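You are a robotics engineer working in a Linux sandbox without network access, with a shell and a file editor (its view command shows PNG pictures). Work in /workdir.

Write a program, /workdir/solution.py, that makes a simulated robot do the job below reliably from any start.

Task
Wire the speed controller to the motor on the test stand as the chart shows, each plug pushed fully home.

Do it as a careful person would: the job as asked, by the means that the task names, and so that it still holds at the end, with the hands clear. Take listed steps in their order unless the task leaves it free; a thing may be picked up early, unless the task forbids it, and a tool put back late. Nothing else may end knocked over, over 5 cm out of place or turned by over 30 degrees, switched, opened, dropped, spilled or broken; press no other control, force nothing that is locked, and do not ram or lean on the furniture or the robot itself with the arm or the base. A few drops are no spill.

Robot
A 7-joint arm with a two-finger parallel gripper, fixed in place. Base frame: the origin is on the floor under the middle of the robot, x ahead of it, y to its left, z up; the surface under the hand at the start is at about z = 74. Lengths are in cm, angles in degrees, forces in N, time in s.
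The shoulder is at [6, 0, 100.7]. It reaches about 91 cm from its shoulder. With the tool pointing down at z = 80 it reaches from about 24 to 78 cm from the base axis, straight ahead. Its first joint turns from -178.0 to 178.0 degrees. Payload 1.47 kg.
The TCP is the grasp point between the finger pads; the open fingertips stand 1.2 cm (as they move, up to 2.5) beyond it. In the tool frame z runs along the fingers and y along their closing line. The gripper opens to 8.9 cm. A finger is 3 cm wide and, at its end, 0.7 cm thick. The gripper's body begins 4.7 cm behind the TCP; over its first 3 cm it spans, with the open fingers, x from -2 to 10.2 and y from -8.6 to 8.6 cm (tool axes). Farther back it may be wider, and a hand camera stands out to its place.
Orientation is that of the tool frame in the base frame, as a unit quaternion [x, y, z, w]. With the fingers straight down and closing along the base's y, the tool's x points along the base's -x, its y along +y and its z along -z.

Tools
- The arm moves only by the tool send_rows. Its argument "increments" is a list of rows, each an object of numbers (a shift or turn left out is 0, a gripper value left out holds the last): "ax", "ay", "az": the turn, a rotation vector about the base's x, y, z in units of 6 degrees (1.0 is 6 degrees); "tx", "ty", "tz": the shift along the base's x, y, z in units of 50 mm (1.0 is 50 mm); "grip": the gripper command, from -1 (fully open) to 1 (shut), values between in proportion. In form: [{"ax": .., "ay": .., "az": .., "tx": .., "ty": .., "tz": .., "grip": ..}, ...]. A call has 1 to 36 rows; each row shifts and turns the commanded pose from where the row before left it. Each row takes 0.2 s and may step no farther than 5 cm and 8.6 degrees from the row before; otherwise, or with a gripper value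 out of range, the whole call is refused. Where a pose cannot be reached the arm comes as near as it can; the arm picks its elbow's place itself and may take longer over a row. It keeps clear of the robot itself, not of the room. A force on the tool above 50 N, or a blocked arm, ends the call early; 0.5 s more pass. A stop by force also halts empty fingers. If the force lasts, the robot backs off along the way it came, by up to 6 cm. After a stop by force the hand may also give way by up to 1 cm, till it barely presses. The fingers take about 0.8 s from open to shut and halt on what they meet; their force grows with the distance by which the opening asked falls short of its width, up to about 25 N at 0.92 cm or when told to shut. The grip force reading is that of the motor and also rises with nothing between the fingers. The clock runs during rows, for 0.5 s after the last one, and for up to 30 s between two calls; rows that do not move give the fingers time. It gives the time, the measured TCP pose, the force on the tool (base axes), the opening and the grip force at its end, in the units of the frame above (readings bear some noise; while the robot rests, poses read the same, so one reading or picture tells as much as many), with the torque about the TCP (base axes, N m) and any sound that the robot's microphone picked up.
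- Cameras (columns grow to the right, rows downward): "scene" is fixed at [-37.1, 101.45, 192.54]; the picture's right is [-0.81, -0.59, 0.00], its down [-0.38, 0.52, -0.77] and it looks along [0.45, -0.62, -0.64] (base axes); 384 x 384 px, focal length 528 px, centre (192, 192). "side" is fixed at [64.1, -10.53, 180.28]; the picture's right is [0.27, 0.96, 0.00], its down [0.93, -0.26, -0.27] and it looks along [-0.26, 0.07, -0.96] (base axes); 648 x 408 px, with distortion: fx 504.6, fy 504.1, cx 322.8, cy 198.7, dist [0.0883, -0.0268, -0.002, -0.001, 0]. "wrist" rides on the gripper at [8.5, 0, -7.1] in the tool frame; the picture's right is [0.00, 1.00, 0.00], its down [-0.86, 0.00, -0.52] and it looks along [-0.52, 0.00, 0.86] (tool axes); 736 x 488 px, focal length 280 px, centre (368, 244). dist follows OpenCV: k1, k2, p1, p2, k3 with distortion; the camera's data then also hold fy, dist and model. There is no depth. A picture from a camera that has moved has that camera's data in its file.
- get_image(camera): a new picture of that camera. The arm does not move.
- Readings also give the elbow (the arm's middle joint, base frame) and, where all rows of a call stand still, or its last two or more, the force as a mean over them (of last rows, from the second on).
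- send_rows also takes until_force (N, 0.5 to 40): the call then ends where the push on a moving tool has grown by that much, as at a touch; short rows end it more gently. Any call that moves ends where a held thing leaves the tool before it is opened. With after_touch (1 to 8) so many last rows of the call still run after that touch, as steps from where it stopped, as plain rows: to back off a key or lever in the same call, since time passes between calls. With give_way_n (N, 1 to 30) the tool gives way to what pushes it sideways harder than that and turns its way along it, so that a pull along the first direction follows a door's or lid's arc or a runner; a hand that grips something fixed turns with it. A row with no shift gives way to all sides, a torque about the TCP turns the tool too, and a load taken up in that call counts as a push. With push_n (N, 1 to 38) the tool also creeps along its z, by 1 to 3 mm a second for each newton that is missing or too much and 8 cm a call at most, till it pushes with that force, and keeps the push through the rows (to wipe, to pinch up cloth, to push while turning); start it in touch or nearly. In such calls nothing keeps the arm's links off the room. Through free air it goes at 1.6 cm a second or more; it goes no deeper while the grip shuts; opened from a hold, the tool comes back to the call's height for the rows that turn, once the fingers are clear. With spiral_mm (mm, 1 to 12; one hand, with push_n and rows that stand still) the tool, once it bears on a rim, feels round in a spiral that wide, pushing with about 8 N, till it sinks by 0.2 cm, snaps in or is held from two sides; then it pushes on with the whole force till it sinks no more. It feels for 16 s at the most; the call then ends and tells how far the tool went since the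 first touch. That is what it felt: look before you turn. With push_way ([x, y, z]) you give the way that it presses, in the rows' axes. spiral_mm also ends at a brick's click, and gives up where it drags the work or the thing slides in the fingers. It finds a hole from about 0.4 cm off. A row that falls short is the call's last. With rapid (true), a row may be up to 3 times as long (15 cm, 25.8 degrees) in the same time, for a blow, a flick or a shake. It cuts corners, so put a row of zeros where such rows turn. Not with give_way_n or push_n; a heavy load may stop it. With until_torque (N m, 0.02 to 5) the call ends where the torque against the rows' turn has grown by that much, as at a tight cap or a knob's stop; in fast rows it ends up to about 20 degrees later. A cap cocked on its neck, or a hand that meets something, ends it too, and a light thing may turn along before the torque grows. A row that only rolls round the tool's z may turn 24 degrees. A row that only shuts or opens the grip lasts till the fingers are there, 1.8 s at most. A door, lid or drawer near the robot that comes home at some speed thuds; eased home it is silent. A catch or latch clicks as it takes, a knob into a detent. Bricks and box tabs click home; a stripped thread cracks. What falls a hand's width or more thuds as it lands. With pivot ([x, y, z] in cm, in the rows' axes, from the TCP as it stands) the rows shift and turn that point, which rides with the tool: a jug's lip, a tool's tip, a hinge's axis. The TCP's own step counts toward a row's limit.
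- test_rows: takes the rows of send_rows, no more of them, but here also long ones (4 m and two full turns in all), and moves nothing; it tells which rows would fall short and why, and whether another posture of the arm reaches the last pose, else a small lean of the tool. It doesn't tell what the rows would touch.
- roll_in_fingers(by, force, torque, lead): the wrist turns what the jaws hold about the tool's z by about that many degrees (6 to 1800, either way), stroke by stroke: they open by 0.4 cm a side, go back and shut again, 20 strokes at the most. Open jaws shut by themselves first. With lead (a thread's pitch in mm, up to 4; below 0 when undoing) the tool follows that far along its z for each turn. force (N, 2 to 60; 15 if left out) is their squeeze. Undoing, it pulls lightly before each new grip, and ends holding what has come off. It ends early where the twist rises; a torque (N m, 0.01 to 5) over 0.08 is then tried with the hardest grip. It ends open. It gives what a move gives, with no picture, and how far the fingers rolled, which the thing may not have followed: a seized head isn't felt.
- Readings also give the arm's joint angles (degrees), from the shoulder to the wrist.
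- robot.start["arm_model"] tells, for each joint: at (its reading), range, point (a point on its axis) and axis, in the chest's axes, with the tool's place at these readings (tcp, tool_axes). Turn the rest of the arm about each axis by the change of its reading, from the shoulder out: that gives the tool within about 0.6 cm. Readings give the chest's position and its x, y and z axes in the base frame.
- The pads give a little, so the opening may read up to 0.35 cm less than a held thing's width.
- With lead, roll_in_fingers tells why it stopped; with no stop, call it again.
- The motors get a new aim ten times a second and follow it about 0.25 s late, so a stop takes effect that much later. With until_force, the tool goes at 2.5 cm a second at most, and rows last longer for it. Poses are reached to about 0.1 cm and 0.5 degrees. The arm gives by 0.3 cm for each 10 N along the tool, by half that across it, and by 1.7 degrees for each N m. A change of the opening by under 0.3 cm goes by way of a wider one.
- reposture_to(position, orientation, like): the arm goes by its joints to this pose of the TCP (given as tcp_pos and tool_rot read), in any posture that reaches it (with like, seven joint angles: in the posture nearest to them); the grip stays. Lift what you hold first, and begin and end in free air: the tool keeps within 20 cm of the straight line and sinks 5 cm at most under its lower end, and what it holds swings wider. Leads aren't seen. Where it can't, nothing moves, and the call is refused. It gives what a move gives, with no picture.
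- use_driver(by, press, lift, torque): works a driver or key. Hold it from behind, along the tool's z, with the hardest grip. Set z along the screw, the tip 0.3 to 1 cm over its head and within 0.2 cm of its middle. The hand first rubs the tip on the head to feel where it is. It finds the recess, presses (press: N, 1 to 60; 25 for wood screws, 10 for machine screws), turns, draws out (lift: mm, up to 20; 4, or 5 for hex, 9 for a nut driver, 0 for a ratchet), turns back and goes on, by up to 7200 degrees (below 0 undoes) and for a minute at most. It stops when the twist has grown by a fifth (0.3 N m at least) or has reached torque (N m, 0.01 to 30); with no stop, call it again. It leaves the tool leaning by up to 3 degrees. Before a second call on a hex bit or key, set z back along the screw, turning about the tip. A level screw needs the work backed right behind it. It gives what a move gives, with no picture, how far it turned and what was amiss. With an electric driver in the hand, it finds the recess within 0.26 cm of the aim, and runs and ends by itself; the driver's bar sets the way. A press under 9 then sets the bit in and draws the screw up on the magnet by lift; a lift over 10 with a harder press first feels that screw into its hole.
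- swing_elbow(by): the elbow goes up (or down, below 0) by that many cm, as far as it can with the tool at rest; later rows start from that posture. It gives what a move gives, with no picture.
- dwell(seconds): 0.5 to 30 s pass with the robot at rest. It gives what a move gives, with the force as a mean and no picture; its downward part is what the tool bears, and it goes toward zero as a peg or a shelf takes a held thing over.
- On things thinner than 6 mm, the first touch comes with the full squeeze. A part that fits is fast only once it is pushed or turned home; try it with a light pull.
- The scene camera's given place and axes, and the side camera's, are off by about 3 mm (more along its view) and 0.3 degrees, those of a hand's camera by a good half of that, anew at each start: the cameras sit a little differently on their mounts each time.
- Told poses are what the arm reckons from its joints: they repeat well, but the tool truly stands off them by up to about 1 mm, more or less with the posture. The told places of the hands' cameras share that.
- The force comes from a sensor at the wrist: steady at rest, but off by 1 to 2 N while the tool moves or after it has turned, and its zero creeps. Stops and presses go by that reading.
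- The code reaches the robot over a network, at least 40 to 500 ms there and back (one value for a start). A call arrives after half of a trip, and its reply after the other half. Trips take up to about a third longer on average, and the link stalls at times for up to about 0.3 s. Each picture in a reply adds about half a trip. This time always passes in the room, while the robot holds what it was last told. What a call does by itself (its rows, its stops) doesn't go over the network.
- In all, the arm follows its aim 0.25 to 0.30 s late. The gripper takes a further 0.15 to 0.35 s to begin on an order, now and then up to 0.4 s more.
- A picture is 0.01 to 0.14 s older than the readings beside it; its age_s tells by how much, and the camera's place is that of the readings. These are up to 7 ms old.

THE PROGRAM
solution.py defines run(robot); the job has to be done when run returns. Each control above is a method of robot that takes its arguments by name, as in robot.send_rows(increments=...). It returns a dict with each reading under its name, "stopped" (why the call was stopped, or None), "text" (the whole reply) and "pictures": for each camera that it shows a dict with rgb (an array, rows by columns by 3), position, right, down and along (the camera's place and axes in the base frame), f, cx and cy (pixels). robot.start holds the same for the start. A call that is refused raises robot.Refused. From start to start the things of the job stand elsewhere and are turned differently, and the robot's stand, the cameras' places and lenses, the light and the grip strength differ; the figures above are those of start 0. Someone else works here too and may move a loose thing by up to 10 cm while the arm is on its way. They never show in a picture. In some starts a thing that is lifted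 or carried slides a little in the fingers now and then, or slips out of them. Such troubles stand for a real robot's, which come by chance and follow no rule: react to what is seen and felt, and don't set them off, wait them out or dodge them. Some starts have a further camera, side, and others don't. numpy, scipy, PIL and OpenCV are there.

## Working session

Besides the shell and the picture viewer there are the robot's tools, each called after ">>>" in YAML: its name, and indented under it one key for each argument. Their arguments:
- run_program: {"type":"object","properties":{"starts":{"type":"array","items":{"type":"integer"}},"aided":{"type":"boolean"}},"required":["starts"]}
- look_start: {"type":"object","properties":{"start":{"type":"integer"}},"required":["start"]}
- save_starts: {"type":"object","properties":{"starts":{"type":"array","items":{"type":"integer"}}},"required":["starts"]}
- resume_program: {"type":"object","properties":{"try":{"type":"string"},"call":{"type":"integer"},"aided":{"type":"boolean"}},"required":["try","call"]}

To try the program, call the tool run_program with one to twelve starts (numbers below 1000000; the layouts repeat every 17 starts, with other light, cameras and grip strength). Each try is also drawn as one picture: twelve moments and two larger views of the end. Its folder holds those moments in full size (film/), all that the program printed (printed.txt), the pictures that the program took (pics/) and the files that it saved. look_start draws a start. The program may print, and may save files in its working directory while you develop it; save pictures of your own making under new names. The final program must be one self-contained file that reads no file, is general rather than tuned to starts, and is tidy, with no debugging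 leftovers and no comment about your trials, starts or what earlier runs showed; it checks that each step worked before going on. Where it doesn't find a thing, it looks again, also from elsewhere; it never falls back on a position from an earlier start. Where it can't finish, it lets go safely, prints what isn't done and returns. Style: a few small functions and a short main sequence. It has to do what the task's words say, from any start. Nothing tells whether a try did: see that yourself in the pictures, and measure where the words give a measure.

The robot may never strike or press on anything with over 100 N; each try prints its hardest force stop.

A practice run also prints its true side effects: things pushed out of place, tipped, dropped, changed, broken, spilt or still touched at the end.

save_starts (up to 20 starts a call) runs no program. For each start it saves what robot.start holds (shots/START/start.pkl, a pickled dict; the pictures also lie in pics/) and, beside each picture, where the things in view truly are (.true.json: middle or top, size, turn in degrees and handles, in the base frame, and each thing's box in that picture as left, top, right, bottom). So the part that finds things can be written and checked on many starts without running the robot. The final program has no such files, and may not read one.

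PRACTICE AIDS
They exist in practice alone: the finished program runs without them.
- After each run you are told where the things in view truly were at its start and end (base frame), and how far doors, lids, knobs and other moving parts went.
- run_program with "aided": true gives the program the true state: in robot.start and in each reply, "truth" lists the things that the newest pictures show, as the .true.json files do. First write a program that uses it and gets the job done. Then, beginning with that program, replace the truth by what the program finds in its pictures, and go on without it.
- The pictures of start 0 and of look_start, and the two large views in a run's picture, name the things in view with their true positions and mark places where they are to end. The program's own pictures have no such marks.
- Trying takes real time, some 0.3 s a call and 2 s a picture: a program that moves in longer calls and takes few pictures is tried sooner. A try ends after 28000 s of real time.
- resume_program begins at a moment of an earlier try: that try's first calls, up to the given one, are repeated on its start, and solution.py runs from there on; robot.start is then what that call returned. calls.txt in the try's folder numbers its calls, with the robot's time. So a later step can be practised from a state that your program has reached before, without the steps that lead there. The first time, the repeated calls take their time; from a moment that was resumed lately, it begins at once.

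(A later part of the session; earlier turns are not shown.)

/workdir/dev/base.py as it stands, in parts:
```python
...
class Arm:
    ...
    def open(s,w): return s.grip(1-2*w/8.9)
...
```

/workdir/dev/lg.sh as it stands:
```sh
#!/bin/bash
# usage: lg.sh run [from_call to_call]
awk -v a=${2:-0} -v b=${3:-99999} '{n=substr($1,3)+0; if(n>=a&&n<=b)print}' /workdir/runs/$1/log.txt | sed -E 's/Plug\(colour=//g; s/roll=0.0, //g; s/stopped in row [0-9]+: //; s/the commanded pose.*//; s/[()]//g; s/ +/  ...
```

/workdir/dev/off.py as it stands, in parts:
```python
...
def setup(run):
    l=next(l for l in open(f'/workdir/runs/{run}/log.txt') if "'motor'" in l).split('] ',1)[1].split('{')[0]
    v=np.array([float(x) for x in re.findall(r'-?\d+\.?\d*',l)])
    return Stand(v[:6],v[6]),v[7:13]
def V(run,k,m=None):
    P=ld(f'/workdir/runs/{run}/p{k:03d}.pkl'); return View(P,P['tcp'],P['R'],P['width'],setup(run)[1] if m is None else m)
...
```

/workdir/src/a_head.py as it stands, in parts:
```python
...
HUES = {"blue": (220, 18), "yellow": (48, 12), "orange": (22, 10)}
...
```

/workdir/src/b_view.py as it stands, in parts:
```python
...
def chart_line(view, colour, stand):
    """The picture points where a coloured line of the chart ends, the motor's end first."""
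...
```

View /workdir/v/m.png

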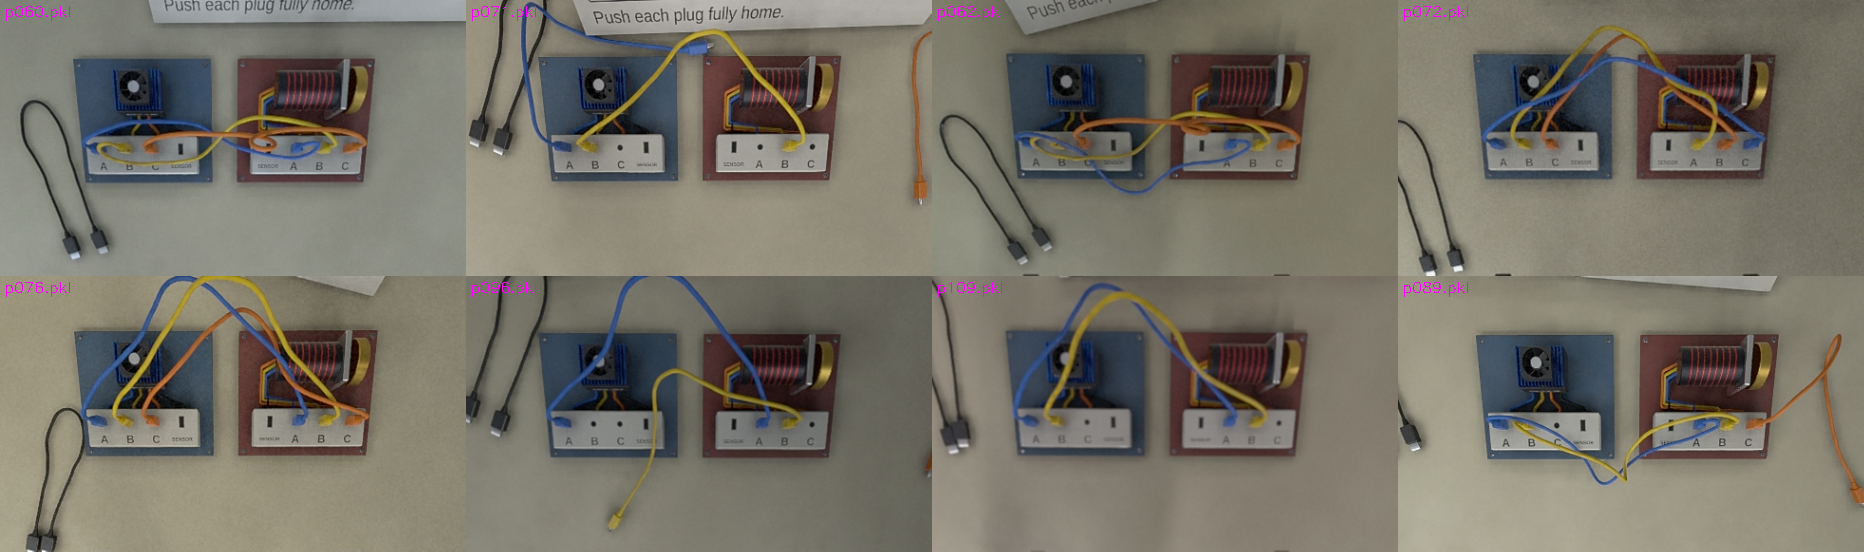

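```bash
cd /workdir && for s in 0 1 6 8 9 12 14 15; do grep "'motor': " runs/006_start$s/log.txt | sed "s/'black.*'blue'//; s/'motor'://g; s/'controller'://g; s/[' ]\+/ /g"; done; python3 dev/mont.py 2 1 runs/006_start8/p00{5,6}.pkl; for s in 0 6; do dev/lg.sh 006_start$s 60| grep -A100 "= blue 0" | grep "exam\|relay\|pushed\|hand" | cut -c12-; done
```

```text
[c25 p6 t35] [[ 46.12 -14.02 0.08] [ 46.09 6.97 0.11]] 77.06 [ 0.04 -0.07 0.04 0.05 0.06 -0.01] {: { A , A }, yellow : { B , B }, orange : { C , C }} [ 69.08 -15.87 87.22] [ 0.86 0.01 -0.51]
[c24 p6 t34] [[ 41.11 -14.01 -0.01] [ 41.11 6.98 0.02]] 76.99 [ 0.06 -0.11 -0.03 0.02 0.04 -0.04] {: { A , A }, yellow : { B , B }, orange : { C , C }} [ 62.78 -11.53 87.1 ] [ 0.87 0.02 -0.49]
[c24 p6 t39] [[ 46.13 -19.03 -0.03] [ 46.13 1.97 0.02]] 77.00 [ 0.06 0.14 0.19 -0.02 0.08 -0.02] {: { A , A }, yellow : { B , B }, orange : { C , C }} [ 71.5 -10.73 87.12] [ 0.83 0.19 -0.52]
[c25 p6 t38] [[46.03 -9.01 -0.11] [46.07 11.99 -0.12]] 77.04 [-0.08 0.14 0.03 -0.03 -0.06 -0.01] {: { C , A }, yellow : { A , B }, orange : { B , C }} [ 85.75 -15.59 80.33] [0.59 0.51 0.63]
[c24 p6 t33] [[ 46.09 -14.02 -0.01] [ 46.09 6.99 0.06]] 77.06 [ 0.01 0.09 0.16 0.01 0. -0.03] {: { A , A }, yellow : { B , B }, orange : { C , C }} [73.06 -3.08 87.21] [ 0.84 -0.19 -0.51]
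[c24 p6 t35] [[ 61.11 -19. 0.03] [ 61.09 2. 0.09]] 77.07 [ 0.03 0.03 0.13 0.05 0.07 -0.02] {: { A , A }, yellow : { B , B }, orange : { C , C }} [ 89.91 -10.55 86.81] [ 0.73 0.16 -0.66]
[c26 p6 t40] [[ 46.13 -18.98 0.15] [ 46.07 2.01 0.15]] 76.92 [-0.09 0.03 -0.04 0.03 0.03 0.01] {: { A , A }, yellow : { B , B }, orange : { C , C }} [ 71.84 -17.15 87.07] [ 0.86 0.05 -0.51]
[c26 p6 t42] [[ 56.1 -29. 0.05] [ 56.07 -7.99 0.13]] 77.13 [-0.21 -0.08 0.14 -0.11 -0.13 0.15] {: { A , A }, yellow : { B , B }, orange : { C , C }} [ 81. -15.71 87.19] [ 0.86 -0.07 -0.5 ]
233] examined 'blue' [ 30.07 -24.89 74.63] 179.43 0.97 0.88 [-16.07 -21.34 0.57]
248] in hand 1.25 1.14 0.94 1.11
252] in hand 1.14 1.16 0.92 1.11
265] pushed 'motor' 'A' [ 0.03 -0. -1.01] True
293] examined 'blue' [ 33.6  -27.48 74.63] 200.17 1.04 0.85 [-12.55 -23.94 0.57]
308] in hand 1.25 1.15 0.96 1.07
315] in hand 1.15 1.17 0.96 1.07
328] pushed 'controller' 'A' [ 0.06 0.02 -1.01] True
364] examined 'yellow' [32.39 31.23 74.62] 157.65 0.24 0.81 [-13.65 34.78 0.56]
379] in hand 1.25 1.16 0.92 1.07
384] in hand 1.16 1.26 0.74 1.07
399] pushed 'controller' 'B' [ 0.22 0.08 -0.98] True
427] examined 'yellow' [37.73 27.36 74.62] 142.54 -0.12 0.78 [-8.33 30.89 0.55]
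442] in hand 1.24 1.19 0.93 1.11
449] in hand 1.19 1.21 0.76 1.11
462] pushed 'motor' 'B' [ 0.09 -0.03 -0.93] True
489] examined 'orange' [ 43.64 -41.12 74.62] 214.37 -0.46 0.79 [ -2.53 -37.59 0.56]
489] relay [ -6. -36. 0.55] -119.90
514] examined 'orange' [ 40.23 -39.64 74.62] -130.15 -0.48 0.78 [ -5.93 -36.1 0.56]
529] in hand 1.25 1.12 0.69 1.07
534] in hand 1.12 1.16 0.60 1.11
548] pushed 'motor' 'C' [ 0.02 0.01 -0.94] True
575] examined 'orange' [ 45.94 -40.26 74.62] 240.68 -0.38 0.72 [ -0.23 -36.74 0.56]
590] in hand 1.25 1.25 0.61 1.11
598] in hand 1.25 1.27 0.72 1.11
610] pushed 'controller' 'C' [ 0.08 0.05 -0.97] True
255] examined 'blue' [ 32.17 -22.32 74.56] 208.32 -0.22 0.85 [-13.96 -13.79 0.55]
272] in hand 1.25 1.18 0.64 1.12
278] in hand 1.18 1.23 0.48 1.12
292] pushed 'motor' 'A' [ 0.04 -0.01 -0.94] True
324] examined 'blue' [ 33.48 -25.3  74.61] 217.12 1.49 0.82 [-12.65 -16.77 0.61]
324] relay [-18. -10. 0.55] -179.99
356] examined 'blue' [ 29.51 -18.77 74.71] -168.38 8.32 0.80 [-16.62 -10.23 0.71]
375] in hand 1.25 1.14 0.76 1.12
382] in hand 1.14 1.17 0.61 1.12
395] pushed 'controller' 'A' [ 0.27 0.01 -0.93] True
434] examined 'yellow' [30.43 29.45 74.74] 176.75 9.92 0.73 [-15.69 37.98 0.73]
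452] in hand 1.25 1.06 0.89 1.12
459] in hand 1.06 1.12 0.60 1.12
476] pushed 'controller' 'B' [ 0.35 -0.02 -0.86] True
510] examined 'yellow' [36.82 20.83 74.58] 150.24 0.98 0.76 [-9.31 29.36 0.57]
527] in hand 1.25 1.26 0.79 1.12
536] in hand 1.26 1.23 0.70 1.12
551] pushed 'motor' 'B' [ 0.07 -0.03 -0.86] True
583] examined 'orange' [ 45.93 -44.64 74.58] 207.25 1.19 0.86 [ -0.2 -36.11 0.57]
583] relay [ -6. -38. 0.55] -134.99
615] examined 'orange' [ 40.16 -46.54 74.57] -135.10 0.82 0.86 [ -5.97 -38.01 0.57]
634] in hand 1.25 1.18 0.70 1.09
640] in hand 1.18 1.16 0.77 1.12
654] pushed 'motor' 'C' [ 0.06 -0.02 -0.86] True
689] examined 'orange' [ 46.06 -45.27 74.63] 241.33 1.04 0.85 [ -0.07 -36.74 0.62]
707] in hand 1.24 1.16 0.54 1.12
716] in hand 1.24 1.19 0.72 1.12
730] pushed 'controller' 'C' [ 0.13 -0. -0.79] True
```

View /workdir/v/m.png

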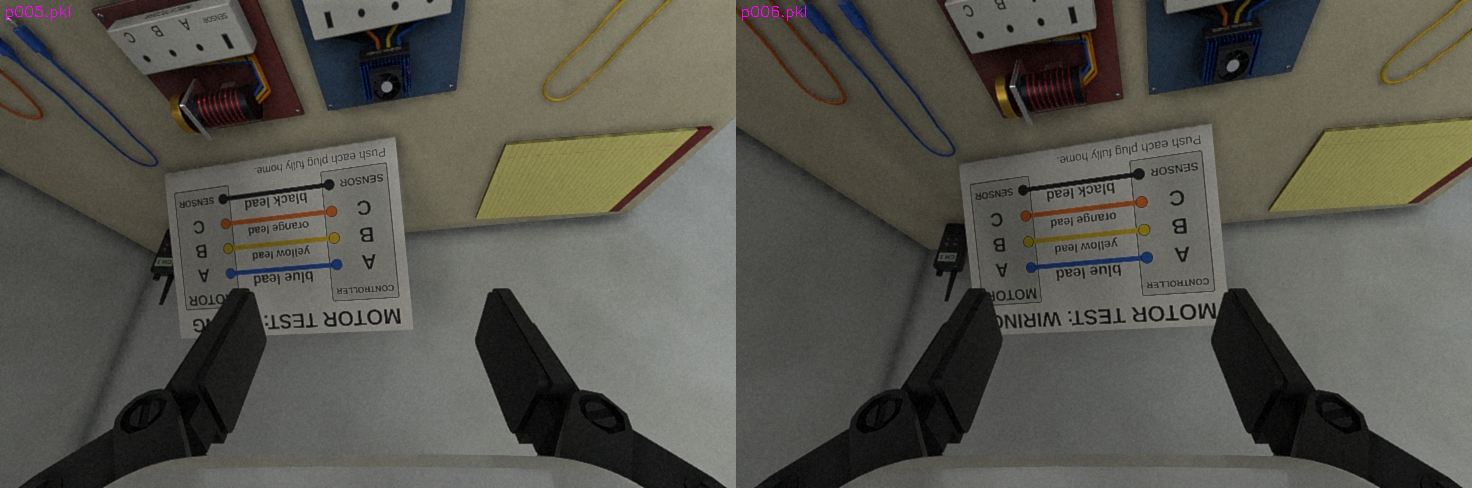

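```bash
cd /workdir && cat > /tmp/f.py <<'E'
exec(open('dev/off.py').read())
for run in ('006_start8','006_start12'):
    st,m=setup(run)
    for k in (5,6):
        v=V(run,k); print([chart_line(v,c,st).ravel().round() for c in HUES])
        for c in HUES:
            e=chart_line(v,c,st).mean(0).astype(int); print(c,v.saturation[e[1]-3:e[1]+4,e[0]],v.value[e[1],e[0]])
E
python3 /tmp/f.py | head -8;  for s in 9 12; do dev/lg.sh 006_start$s 60 520| grep -A200 "= blue 0" | grep "exam\|relay\|pushed\|SETB\|rim" | sed -E 's/ t[0-9]+\]/]/; s/(examined .[a-z]+.) \[[^]]*\]/\1/'; done; dev/lg.sh 006_start14 140 161 | tail -8; dev/lg.sh 006_start15 250 273 | tail -8
```

```text
[array([274., 270., 338., 263.]), array([227., 249., 335., 237.]), array([225., 224., 332., 210.])]
blue [0.06 0.23 0.52 0.74 0.76 0.64 0.33] 85.53211
yellow [0.12 0.26 0.51 0.73 0.82 0.74 0.5 ] 104.20747
orange [0.1  0.23 0.5  0.75 0.82 0.75 0.54] 109.04746
[array([294., 268., 412., 257.]), array([291., 242., 410., 229.]), array([289., 216., 407., 201.])]
blue [0.1  0.39 0.67 0.71 0.64 0.4  0.14] 83.46798
yellow [0.24 0.5  0.74 0.82 0.78 0.59 0.34] 109.34823
orange [0.17 0.37 0.64 0.77 0.78 0.71 0.46] 110.05345
[c119 p24] examined 'blue' 150.16 -0.48 0.85 [ -2.47 -27.49 0.56]
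[c122 p24] relay [ -8. -24. 0.55] -209.99
[c140 p26] examined 'blue' -205.28 -0.66 0.83 [ -8.03 -23.98 0.56]
[c158 p28] rim [ 0.02 0.02 -0.02] False
[c159 p28] pushed 'controller' 'A' [ 0.03 0.01 -0.93] True
[c176 p32] examined 'blue' 222.23 2.32 0.79 [-7.43 -5.18 0.64]
[c179 p32] relay [-10. 0. 0.55] -74.99
[c197 p34] examined 'blue' 105.21 54.38 0.10 [-10.35 2.58 -0.9 ]
[c197 p34] SETBACK the blue plug does not lie well
[c209 p37] examined 'blue' 240.66 2.62 0.60 [-11.89 -1.99 0.6 ]
[c227 p39] rim [ 0.09 0.03 -0.25] False
[c228 p39] pushed 'motor' 'A' [ 0.11 0.03 -1.05] True
[c245 p43] examined 'yellow' 208.07 -0.75 0.89 [ 1.34 38.38 0.57]
[c248 p43] relay [-8. 40. 0.55] 165.00
[c266 p45] examined 'yellow' 166.33 0.67 0.84 [-7.94 39.91 0.56]
[c284 p47] rim [ 0.05 0.01 -0.25] False
[c285 p47] pushed 'motor' 'B' [ 0.08 0.01 -1. ] True
[c302 p51] examined 'yellow' 144.16 1.27 0.89 [-10.53 8.3 0.67]
[c305 p51] relay [-12. 2. 0.55] 75.00
[c323 p53] examined 'yellow' 66.93 37.66 0.51 [-12.24 -0.67 1.51]
[c323 p53] SETBACK the yellow plug does not lie well
[c335 p56] examined 'yellow' 160.71 1.34 0.79 [-11.75 -0.76 0.68]
[c353 p58] rim [ 0.04 0. -0.14] False
[c354 p58] pushed 'controller' 'B' [ 0.32 0.06 -1.06] True
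[c371 p62] examined 'orange' 173.71 1.19 0.86 [ -0.33 -41.77 0.57]
[c374 p62] relay [ -8. -40. 0.55] -149.99
[c392 p64] examined 'orange' -153.02 0.50 0.86 [ -8.01 -40.02 0.56]
[c410 p66] rim [ 0.04 0.02 -0.3 ] False
[c411 p66] pushed 'controller' 'C' [ 0.06 0.04 -1.01] True
[c428 p70] examined 'orange' 222.71 1.27 0.87 [-9.24 -8.7 0.58]
[c431 p70] relay [-18. 2. 0.55] -179.99
[c449 p72] examined 'orange' -181.35 2.64 0.89 [-17.98 1.97 0.6 ]
[c467 p74] rim [ 0.05 0.02 -0.31] False
[c468 p74] pushed 'motor' 'C' [ 0.1 0.01 -1. ] True
[c101 p24] examined 'blue' 187.64 0.84 0.86 [-14.25 -19.57 0.57]
[c119 p26] rim [ 0.17 -0.02 -0.15] False
[c120 p26] pushed 'controller' 'A' [ 0.14 -0.01 -0.96] True
[c138 p30] examined 'blue' 220.94 2.32 0.87 [-8.77 -5.51 0.65]
[c141 p30] relay [-10. 0. 0.55] -74.93
[c159 p32] examined 'blue' -122.79 -2.82 0.77 [-10.51 -0.52 0.61]
[c162 p32] relay [-10. 0. 0.55] -74.93
[c180 p34] examined 'blue' -124.01 0.92 0.77 [-10.34 -0.3 0.57]
[c183 p34] relay [-10. 0. 0.55] -74.93
[c201 p36] examined 'blue' -119.02 -0.32 0.75 [-10.13 -0.6 0.57]
[c201 p36] SETBACK the blue plug does not lie well
[c214 p39] examined 'blue' 239.89 0.90 0.87 [-10.14 -0.61 0.64]
[c232 p41] rim [ 0.07 -0.01 -0.34] False
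[c233 p41] pushed 'motor' 'A' [-0.12 0.09 -1.23] True
[c251 p45] examined 'yellow' 215.20 -0.72 0.82 [-2.88 43.62 0.57]
[c254 p45] relay [-4. 34. 0.55] -59.93
[c272 p47] examined 'yellow' -100.69 -3.61 0.75 [-3.98 33.86 0.63]
[c275 p47] relay [-4. 34. 0.55] -59.93
[c293 p49] examined 'yellow' -97.43 -3.93 0.75 [-3.92 33.98 0.64]
[c296 p49] relay [-4. 34. 0.55] -59.93
[c314 p51] examined 'yellow' -94.86 -3.73 0.74 [-3.94 34.01 0.63]
[c314 p51] SETBACK the yellow plug does not lie well
[c326 p54] examined 'yellow' 263.70 -0.31 0.77 [-3.99 34.03 0.56]
[c329 p54] relay [-8. 32. 0.55] -74.93
[c347 p56] examined 'yellow' -105.47 -3.55 0.74 [-7.81 32.06 0.63]
[c350 p56] relay [-8. 32. 0.55] -74.93
[c368 p58] examined 'yellow' -103.72 -3.26 0.75 [-7.79 32.05 0.62]
[c371 p58] relay [-8. 32. 0.55] -74.93
[c389 p60] examined 'yellow' -102.90 -2.84 0.75 [-7.77 32.04 0.61]
[c389 p60] SETBACK the yellow plug does not lie well
[c401 p63] examined 'yellow' 256.60 -1.05 0.81 [-7.81 32.05 0.57]
[c404 p63] relay [-8. 26. 0.55] -89.93
[c422 p65] examined 'yellow' -103.13 -0.02 0.77 [-7.91 25.96 0.55]
[c440 p67] rim [ 0.06 0.01 -0.24] False
[c441 p67] pushed 'motor' 'B' [ 0.12 -0. -1. ] True
[c458 p71] examined 'yellow' 149.81 5.41 0.87 [-10.71 6.71 0.74]
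[c476 p73] rim [ 0.06 0.03 -0.09] False
[c477 p73] pushed 'controller' 'B' [-0.08 -0.04 -0.73] False
[c480 p74] SETBACK the yellow plug did not snap in
[c497 p77] examined 'yellow' 147.38 16.95 0.88 [-12.95 9.72 0.94]
[c515 p79] rim [-0.05 0.02 -0.22] False
[c516 p79] pushed 'controller' 'B' [ 0.23 0.61 -0.4 ] False
[c519 p80] SETBACK the yellow plug did not snap in
[c140 p30 t255] plan Pose[40.35 -7.54 77.61] heading=-125.04 tilt=33.63 -179.82
[c147 p30 t270] touch [ 0.03 -0.02 -0.67]
[c150 p31 t273] in hand 1.25 1.24 0.70 1.56
[c153 p32 t278] in hand 1.24 1.21 0.86 1.56
[c157 p32 t288] rim [ 0.09 0.02 -0.2 ] False
[c158 p32 t305] pushed 'motor' 'A' [ 0.68 0.06 -0.29] False
[c161 p33 t308] SETBACK the blue plug did not snap in
[c252 p41 t460] room 1.0
[c253 p41 t460] plan Pose[ 42.86 -44.84 77.8 ] heading=-159.34 tilt=33.28 -179.91
[c259 p41 t474] touch [-0.07 0.04 -0.86]
[c262 p42 t477] in hand 1.24 0.85 0.71 1.12
[c265 p43 t485] in hand 0.85 0.92 0.81 1.08
[c269 p43 t496] rim [-0. -0.04 -0.18] False
[c270 p43 t514] pushed 'controller' 'A' [-0.21 0.62 -0.19] False
[c273 p44 t518] SETBACK the blue plug did not snap in
```

```bash
cd /workdir && ls && ls src dev runs | head -80 && cat src/a_head.py src/b_view.py
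```

```text
dev
pics
runs
shots
solution.py
src
start0
v
dev:
base.py
build.sh
e1.py
e2.py
e3.py
geo.py
kin.py
lg.sh
mont.py
off.py
wrap.py

runs:
002_start0
003_start0
004_start11
004_start12
004_start14
004_start2
004_start5
004_start8
005_start0
005_start1
005_start3
005_start5
006_start0
006_start1
006_start12
006_start14
006_start15
006_start6
006_start8
006_start9

src:
a_head.py
b_view.py
c_arm.py
d_plan.py
"""Wire the speed controller to the motor as the chart shows.

The plugs lie flat and the sockets face up, so each plug is gripped with the hand leaning
along it, tipped upright and pushed home. A plug that cannot be gripped that way where it
lies is first moved to a free spot. Lengths are in cm, angles in degrees, forces in N.
"""
from contextlib import suppress
from dataclasses import dataclass, replace
from itertools import islice, product

import cv2
import numpy as np
from scipy import ndimage
from scipy.optimize import least_squares
from scipy.spatial.transform import Rotation

UP = np.array([0.0, 0.0, 1.0])
TABLE = 74.0

# Leads
HUES = {"blue": (220, 18), "yellow": (48, 12), "orange": (22, 10)}
BODY, PIN = 2.4, 1.0
BULLET_SECTION, SENSOR_SECTION = (1.1, 1.1), (1.7, 1.0)
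LEAD_REACH = 33.0

# Test stand; the sockets are listed from the motor's end to the controller's
LABELS = {"motor": ("C", "B", "A", "sensor"), "controller": ("sensor", "C", "B", "A")}
SOCKET_PITCH, BLOCK_HEIGHT = 3.3, 3.0
BLOCKS = ((-3.1, 1.5), (-17.5, 17.5), (0.0, BLOCK_HEIGHT))
ROW = ((-0.9, 0.9), (-16.2, 16.2), (BLOCK_HEIGHT, 7.0))
MACHINES = ((2.0, 11.0), (-17.5, 17.5), (0.0, 6.5))
CHART_BOARD = ((0.0, 20.0), (-21.0, 21.0), (-20.0, 20.0))

# Hand, in tool axes
FINGER_END, FINGER_HALF, FULL_OPENING = 2.5, 1.5, 8.9
CAMERA_AT, CAMERA_ALONG = np.array([8.5, 0.0, -7.0]), np.array([-0.52, 0.0, 0.855])
WRIST, SHOULDER = np.array([0.0, 0.0, -24.7]), np.array([6.0, 0.0, 100.7])
LEANS = (55, 45)


class Setback(Exception):
    """A step did not work out and may be tried afresh."""


# ---------------------------------------------------------------- geometry

def turned(yaw, pitch=0.0, roll=0.0):
    return Rotation.from_euler("ZYX", [yaw, pitch, roll], degrees=True).as_matrix()


def bearing(vector):
    return float(np.degrees(np.arctan2(vector[1], vector[0])))


def nearest_turn(angle, to=0.0):
    return to + (angle - to + 180) % 360 - 180


def apart(a, b):
    return float(np.linalg.norm(np.subtract(a, b)))


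def lattice(xs, ys, zs):
    return np.array(list(product(xs, ys, zs)), float)


def sheet(origin, axes, xs, ys, step):
    """A grid of points in a frame's xy plane; rows run along x and columns along y."""
    x, y = np.meshgrid(np.arange(xs[0], xs[1] + step / 2, step),
                       np.arange(ys[0], ys[1] + step / 2, step), indexing="ij")
    return origin + x[..., None] * axes[:, 0] + y[..., None] * axes[:, 1]


def ramp(value, low, high):
    return np.clip((value - low) / (high - low), 0, 1)


def largest_patch(mask):
    labels, count = ndimage.label(mask)
    return labels == 1 + np.bincount(labels.ravel())[1:].argmax() if count else mask


@dataclass
class Pose:
    """A tool pose with a level closing line.

    heading points to the camera's side and counts on past 180 as the wrist winds up;
    tilt leans the fingers from straight down toward that side.
    """
    at: np.ndarray
    heading: float
    tilt: float

    @property
    def axes(self):
        return turned(self.heading, -self.tilt, 180)

    def shifted(self, by):
        return replace(self, at=self.at + by)


def pose_with(tool_point, place, heading, tilt):
    """The pose that brings a point riding with the tool to a place."""
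    pose = Pose(place, heading, tilt)
    return pose.shifted(-pose.axes @ tool_point)


def viewpoint(target, distance, heading, tilt):
    return pose_with(CAMERA_AT + distance * CAMERA_ALONG, target, heading, tilt)


@dataclass
class Plug:
    """A plug's body: x runs toward the pin and y across its width."""
    colour: str
    at: np.ndarray
    yaw: float
    pitch: float = 0.0
    roll: float = 0.0
    match: float = 0.0

    @property
    def axes(self):
        return turned(self.yaw, self.pitch, self.roll)

    @property
    def section(self):
        return SENSOR_SECTION if self.colour == "black" else BULLET_SECTION

    @property
    def on_edge(self):
        return abs(np.sin(np.radians(self.roll))) > 0.7

    @property
    def width(self):
        return self.section[int(self.on_edge)]

    @property
    def height(self):
        return self.section[1 - self.on_edge]

    def ahead(self, by):
        return self.at + by * self.axes[:, 0]


# ---------------------------------------------------------------- pictures

class View:
    """A picture of the hand camera; mount corrects the camera's told place and axes."""

    def __init__(self, picture, tcp, tool_axes, opening, mount):
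        self.picture = picture
        self.rgb = cv2.GaussianBlur(picture["rgb"].astype(np.float32), (0, 0), 0.6)
        self.hue, self.saturation, self.value = cv2.split(cv2.cvtColor(self.rgb, cv2.COLOR_RGB2HSV))
        self.centre = np.array([picture["cx"], picture["cy"]]) - 0.5
        self.remount(mount)
        self.clear = self.past_hand(tcp, tool_axes, opening / 2)
        self.masks = {}

    def remount(self, mount):
        told = np.column_stack([self.picture[name] for name in ("right", "down", "along")])
        self.at = self.picture["position"] + told @ mount[:3]
        self.axes = told @ turned(*mount[3:6])

    def pixels(self, points):
        local = (points - self.at) @ self.axes
        return self.centre + self.picture["f"] * local[..., :2] / np.maximum(local[..., 2:], 0.1)

    def on_level(self, pixels, z):
        slopes = (pixels - self.centre) / self.picture["f"]
        rays = slopes @ self.axes[:, :2].T + self.axes[:, 2]
        return self.at + rays * ((z - self.at[2]) / np.minimum(rays[..., 2], -1e-3))[..., None]

    def sample(self, image, points):
        where = self.pixels(points).astype(np.float32)
        return cv2.remap(image.astype(np.float32), where, None, cv2.INTER_LINEAR)

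    def beside(self, bodies):
        """0 where convex bodies, given by their corners, show, and 1 elsewhere."""
        image = np.ones(self.value.shape, np.float32)
        for corners in bodies:
            cv2.fillConvexPoly(image, cv2.convexHull(self.pixels(corners).round().astype(np.int32)), 0)
        return image

    def past_hand(self, tcp, tool_axes, gap):
        """1 where the room shows, 0 where the hand hides it."""
        pad = lattice((-1.6, 1.65), (gap - 0.08, gap + 0.8), (-1.5, FINGER_END + 0.1))
        rib = lattice((-1.0, 1.0), (gap, gap + 1.45), (-1.5, FINGER_END - 0.4))
        link = np.r_[lattice((-1.5, 1.7), (gap, gap + 2.0), (-1.2, -4.5)),
                     lattice((-1.5, 1.2), (gap + 6.0,), (-3.0, -4.5))]
        clear = self.beside(tcp + (part * [1, side, 1]) @ tool_axes.T
                            for part in (pad, rib, link) for side in (-1, 1))
        clear[int(0.88 * len(clear)):] = 0
        return clear

    def mask(self, colour):
        """How much of each pixel has a lead's colour."""
        if colour not in self.masks:
            self.masks[colour] = self.clear * (self.dark() if colour == "black" else self.tinted(colour))
        return self.masks[colour]

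    def dark(self):
        around = ndimage.grey_closing(cv2.blur(self.value, (5, 5)), size=71)
        grey = ramp(self.saturation * self.value / (around + 1), 0.2, 0.13)
        plates = ramp(cv2.blur(self.saturation * (abs(self.hue - 70) > 50), (3, 3)), 0.24, 0.36)
        return ramp(self.value / (around + 1), 0.62, 0.32) * grey * (1 - plates)

    def tinted(self, colour):
        hue, spread = HUES[colour]
        strength = self.saturation * (abs(self.hue - hue) < spread) * (self.value > 25)
        near_core = cv2.dilate((strength > 0.6).astype(np.uint8), np.ones((5, 5)))
        return near_core * (ramp(strength, 0.15, 0.68) if colour == "blue" else ramp(strength, 0.4, 0.78))

    def bare(self, stand):
        """True where a pixel looks like most of the table in front of the stand."""
        table_points = sheet(stand.at, stand.axes, (-20, -5), (-45, 45), 0.5)
        smooth = np.log(cv2.blur(self.rgb, (3, 3)) + 2)
        tint = smooth - smooth.mean(axis=2, keepdims=True)
        shown = self.sample(self.clear, table_points) > 0.9
        usual = np.median(self.sample(tint, table_points)[shown], axis=0)
        return (np.linalg.norm(tint - usual, axis=2) < 0.11) & (self.mask("black") < 0.4) & (self.clear > 0)


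# ---------------------------------------------------------------- the stand and the chart

class Stand:
    """The two socket blocks. The frame sits on the table midway along the row of sockets,
    with x toward the motor and the controller behind them and y toward the controller."""

    def __init__(self, blocks, top):
        self.blocks, self.top = np.reshape(blocks, (2, 3)), top
        self.table = top - BLOCK_HEIGHT
        self.yaw = bearing(self.blocks[1] - self.blocks[0]) - 90
        self.at, self.axes = np.r_[self.blocks[:, :2].mean(axis=0), self.table], turned(self.yaw)
        self.sockets = {(unit, label): np.array([x, y, top]) + (k - 1.5) * SOCKET_PITCH * turned(yaw)[:, 1]
                        for unit, (x, y, yaw) in zip(LABELS, self.blocks)
                        for k, label in enumerate(LABELS[unit])}

    def place(self, x, y, z=0.0):
        return self.at + self.axes @ [x, y, z]

    def local(self, points):
        return (points - self.at) @ self.axes

    def corners(self, box):
        return self.at + lattice(*box) @ self.axes.T


def spot_stand(view, table):
    """The stand's rough place, from its red and blue plates and the blocks on them."""
    points = sheet(table * UP, np.eye(3), (20, 85), (-65, 65), 0.2)
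    hue, saturation, _ = cv2.split(cv2.cvtColor(view.sample(view.rgb * view.clear[..., None], points),
                                                cv2.COLOR_RGB2HSV))
    plates = []
    for plate_hue in (2, 210):
        mask = (abs(nearest_turn(hue - plate_hue)) < 13) & (saturation > 0.28) & (saturation < 0.68)
        mask = ndimage.binary_opening(mask, np.ones((4, 4)))
        mask &= largest_patch(ndimage.binary_dilation(mask, iterations=12))
        if mask.sum() < 800:
            return None
        plates.append(np.array(cv2.minAreaRect(points[mask][:, :2].astype(np.float32))[0]))
    yaw = bearing(plates[1] - plates[0]) - 90
    blocks = [spot_block(view, np.r_[plate, table + BLOCK_HEIGHT], yaw) for plate in plates]
    if min(score for score, _ in blocks) < 0.5:
        return None
    motor, controller = (middle for _, middle in blocks)
    yaw = bearing(controller - motor) - 90
    return Stand([[*motor[:2], yaw], [*controller[:2], yaw]], table + BLOCK_HEIGHT)


def spot_block(view, near, yaw):
    """Match a block's light top with its four dark sockets; gives the score and the row's middle."""
    x, y, _ = sheet(0, np.eye(3), (-1.4, 2.4), (-7.6, 7.6), 0.1).transpose(2, 0, 1)
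    holes = np.hypot(x, y % SOCKET_PITCH - SOCKET_PITCH / 2) < 0.35
    pattern = ((x < 1.55) & (abs(y) < 6.95) & ~holes).astype(np.float32)
    found = []
    for angle in yaw + np.arange(-12, 13, 1.5):
        points = sheet(near, turned(angle), (-12, 6), (-13, 13), 0.1)
        edges = [cv2.GaussianBlur(image, (0, 0), 1.5) - cv2.GaussianBlur(image, (0, 0), 6)
                 for image in (view.sample(view.rgb.min(axis=2), points), pattern)]
        _, score, _, (column, row) = cv2.minMaxLoc(cv2.matchTemplate(*edges, cv2.TM_CCOEFF_NORMED))
        found.append((score, points[row + 14, column + 76]))
    return max(found, key=lambda entry: entry[0])


def hole_middle(view, near, axes):
    """The middle of the empty socket close to a place, or None if it is not in plain view."""
    for _ in range(3):
        points = sheet(near, axes, (-1.1, 1.1), (-0.8, 0.8), 0.025)
        light = view.sample(view.rgb.min(axis=2), points)
        high, low = np.percentile(light, [60, 1])
        if view.sample(view.clear, points).min() < 1 or low > 0.75 * high - 1:
            return None
        weight = ramp((high - light) / (high - low), 0.3, 0.7)
        near = np.tensordot(weight, points, 2) / weight.sum()
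    return near if weight.sum() - weight[2:-2, 2:-2].sum() < 0.5 else None


def calibrate(views, stand):
    """Fit the blocks and the camera's mount together to the sockets seen from several sides."""
    sightings = []
    for view, (name, place) in product(views, stand.sockets.items()):
        middle = hole_middle(view, place, stand.axes)
        if middle is not None:
            sightings.append((view, name, view.pixels(middle)))
    if any(sum(name[0] == unit for _, name, _ in sightings) < 6 for unit in LABELS):
        raise Setback("too few sockets are in view")

    def misfit(values):
        sockets = Stand(values[6:12], values[12]).sockets
        for view, arm_error in zip(views, values[13:].reshape(-1, 3)):
            view.remount(values)
            view.at += arm_error
        errors = [view.pixels(sockets[name]) - pixel for view, name, pixel in sightings]
        return np.r_[np.ravel(errors), 3 * values[:6], 8 * values[13:]]

    start = np.r_[np.zeros(6), stand.blocks.ravel(), stand.top, np.zeros(3 * len(views))]
    fit = least_squares(misfit, start, loss="soft_l1", f_scale=0.5)
    if np.median(abs(fit.fun)) > 0.6:
        raise Setback("the sockets do not fit the stand")
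    return Stand(fit.x[6:12], fit.x[12]), fit.x[:6]


def chart_line(view, colour, stand):
    """The picture points where a coloured line of the chart ends, the motor's end first."""
    mask = view.mask(colour) > 0.4
    labels, count = ndimage.label(ndimage.binary_dilation(mask, iterations=5))
    lines = []
    for label in range(1, count + 1):
        pixels = np.argwhere(mask & (labels == label))[:, ::-1]
        x, y, _ = stand.local(view.on_level(pixels, stand.table)).T
        if len(pixels) > 100 and x.min() > 13:
            thickness, length = np.sqrt(np.linalg.eigvalsh(np.cov(pixels.T)))
            if length > 8 * thickness:
                lines.append(pixels[np.argsort(y)])
    if not lines:
        raise Setback(f"the chart's {colour} line is not in view")
    tenths = np.array_split(max(lines, key=len), 10)
    return np.array([tenths[0].mean(axis=0), tenths[-1].mean(axis=0)])


def triangulate(views, pixels, near):
    fit = least_squares(lambda point: np.ravel([view.pixels(point) for view in views]) - np.ravel(pixels), near)
    if abs(fit.fun).max() > 4:
        raise Setback("the pictures of the chart disagree")
    return fit.x


class Chart:
    """Which sockets each lead joins, and where the chart's board stands."""

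    def __init__(self, views, stand):
        lines = np.array([[chart_line(view, colour, stand) for view in views] for colour in HUES])
        ends = np.array([[triangulate(views, line[:, end], stand.place(25, 0, 10)) for end in (0, 1)]
                         for line in lines])
        rows = np.argsort(np.argsort(-ends[..., 2], axis=0), axis=0)
        self.wiring = {"black": {unit: "sensor" for unit in LABELS}}
        for colour, row in zip(HUES, rows):
            self.wiring[colour] = {unit: "ABC"[k] for unit, k in zip(LABELS, row)}
        self.at = ends.mean(axis=(0, 1))
        yaw = bearing((ends[:, 1] - ends[:, 0]).sum(axis=0)) - 90
        back, _, up = ((ends.reshape(-1, 3) - self.at) @ turned(yaw)).T
        self.axes = turned(yaw, np.degrees(np.arctan(back @ up / (up @ up))))


# ---------------------------------------------------------------- plugs

def plug_pattern(section, yaw, step):
    """Weights that sum to 1 over a plug's body and lead when nothing lies round them."""
    x, y, _ = sheet(0, turned(-yaw), (-3, 3), (-3, 3), step).transpose(2, 0, 1)
    half = section[0] / 2
    body = (abs(x) < BODY / 2) & (abs(y) < half)
    lead = (x < -BODY / 2 - 0.3) & (x > -BODY / 2 - 1.5) & (abs(y) < 0.2)
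    flanks = (abs(x) < BODY / 2) & (abs(abs(y) - half - 0.7) < 0.2)
    ends = (abs(abs(x) - BODY / 2 - 0.8) < 0.3) & (abs(abs(y) - half) < 0.15)
    parts = ((1.1, body & (abs(y) > 0.25)), (-0.4, body), (0.3, lead), (-0.5, lead[::-1, ::-1]),
             (-0.6, flanks), (-0.6, ends))
    return sum(weight * part / part.sum() for weight, part in parts).astype(np.float32)


def spot_plugs(view, colour, stand):
    """Likely loose plugs of a colour; match is high for a clear one amid bare table."""
    step, yaws = 0.125, np.arange(0, 360, 15)
    points = sheet(stand.place(0, 0, 0.55), stand.axes, (-21.5, 16), (-58, 58), step)
    mask = view.sample(view.mask(colour) * view.beside(stand.corners(box) for box in (ROW, MACHINES)), points)
    section = Plug(colour, stand.at, 0).section
    scores = np.array([cv2.filter2D(mask, -1, plug_pattern(section, yaw, step)) for yaw in yaws])
    best = scores.max(axis=0)
    amid_table = ramp(cv2.blur(view.sample(view.bare(stand), points), (49, 49)), -0.5, 0.5)
    peaks = np.argwhere((best > 0.3) & (best == ndimage.maximum_filter(best, 15)))
    plugs = []
    for i, j in sorted(map(tuple, peaks), key=lambda peak: -best[peak] * amid_table[peak])[:5]:
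        guess = Plug(colour, points[i, j], stand.yaw + yaws[scores[:, i, j].argmax()])
        plug = fit_either_way([view], guess, (1, 1, 0, 20, 0, 0))
        if all(apart(plug.at, other.at) > 0.8 for other in plugs):
            plugs.append(replace(plug, match=plug.match * amid_table[i, j]))
    return sorted(plugs, key=lambda plug: -plug.match)


def cover(outline, pixels, blur=1.3):
    """How far each pixel lies within the convex hull of some picture points."""
    hull = outline[cv2.convexHull(outline.astype(np.float32), returnPoints=False)[:, 0]]
    normals = (np.roll(hull, -1, axis=0) - hull) @ [[0, -1], [1, 0]]
    normals /= np.linalg.norm(normals, axis=1, keepdims=True) + 1e-9
    outside = (normals @ pixels.T - (normals * hull).sum(axis=1, keepdims=True)).max(axis=0)
    return 0.5 - 0.5 * np.tanh(outside / blur)


def silhouette(plug, view, pixels, seen):
    """The plug as its colour's mask would show it; the metal pin may count in or not."""
    def ring(x, radius):
        return [[x, radius * np.cos(a), radius * np.sin(a)] for a in np.arange(8) * np.pi / 4]

    axes, (y, z) = plug.axes, np.array(plug.section) / 2
    body = np.r_[lattice((-BODY / 2, BODY / 2), (0.1 - y, y - 0.1), (-z, z)),
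                 lattice((-BODY / 2, BODY / 2), (-y, y), (0.1 - z, z - 0.1))]
    sleeve = np.array(ring(-BODY / 2 + 0.2, 0.42) + ring(-BODY / 2 - 1.5, 0.22))
    pin = lattice((BODY / 2, BODY / 2 + PIN), (0.3 - y, y - 0.3), (-0.23, 0.23))
    body, sleeve, pin = (cover(view.pixels(plug.at + part @ axes.T), pixels) for part in (body, sleeve, pin))
    pin_in_front = ramp((view.at - plug.ahead(BODY / 2)) @ axes[:, 0], -1, 1)
    plastic = np.maximum(body, sleeve) * (1 - pin * pin_in_front)
    metal = np.minimum(pin, 1 - plastic)
    return plastic + metal * np.clip(metal @ (seen - plastic) / (metal @ metal + 1), 0, plug.colour == "black")


def fit_plug(views, guess, slack):
    """Fit a plug's outline to pictures. slack gives the expected error of the guess along the
    plug, across it and off its top, and in yaw, pitch and roll; 0 keeps that part fixed."""
    slack, frame = np.array(slack, float), turned(guess.yaw, guess.pitch)
    windows = []
    for view in views:
        radius = 2.3 * view.picture["f"] / ((guess.at - view.at) @ view.axes[:, 2])
        offsets = lattice(*[np.linspace(-1, 1, 61)] * 2, [0])[:, :2]
        pixels = view.pixels(guess.at) + radius * offsets[np.hypot(*offsets.T) < 1]
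        seen, clear = (ndimage.map_coordinates(image, pixels.T[::-1], order=1)
                       for image in (view.mask(guess.colour), view.clear))
        windows.append((view, pixels[clear > 0.99], seen[clear > 0.99]))

    def varied(values):
        change = np.zeros(6)
        change[slack > 0] = values * slack[slack > 0]
        return Plug(guess.colour, guess.at + frame @ change[:3], *(change[3:] + (guess.yaw, guess.pitch, guess.roll)))

    def misfit(values):
        plug = varied(values)
        return np.concatenate([silhouette(plug, view, pixels, seen) - seen for view, pixels, seen in windows] + [values])

    plug = varied(least_squares(misfit, np.zeros(np.count_nonzero(slack)), ftol=1e-4, max_nfev=30).x)
    overlaps = []
    for view, pixels, seen in windows:
        drawn = silhouette(plug, view, pixels, seen)
        overlaps.append(np.minimum(drawn, seen).sum() / max(np.maximum(drawn, seen).sum(), 250))
    return replace(plug, match=min(overlaps))


def fit_either_way(views, guess, slack):
    fits = [fit_plug(views, replace(guess, yaw=guess.yaw + turn), slack) for turn in (0, 180)]
    return max(fits, key=lambda plug: plug.match)
```

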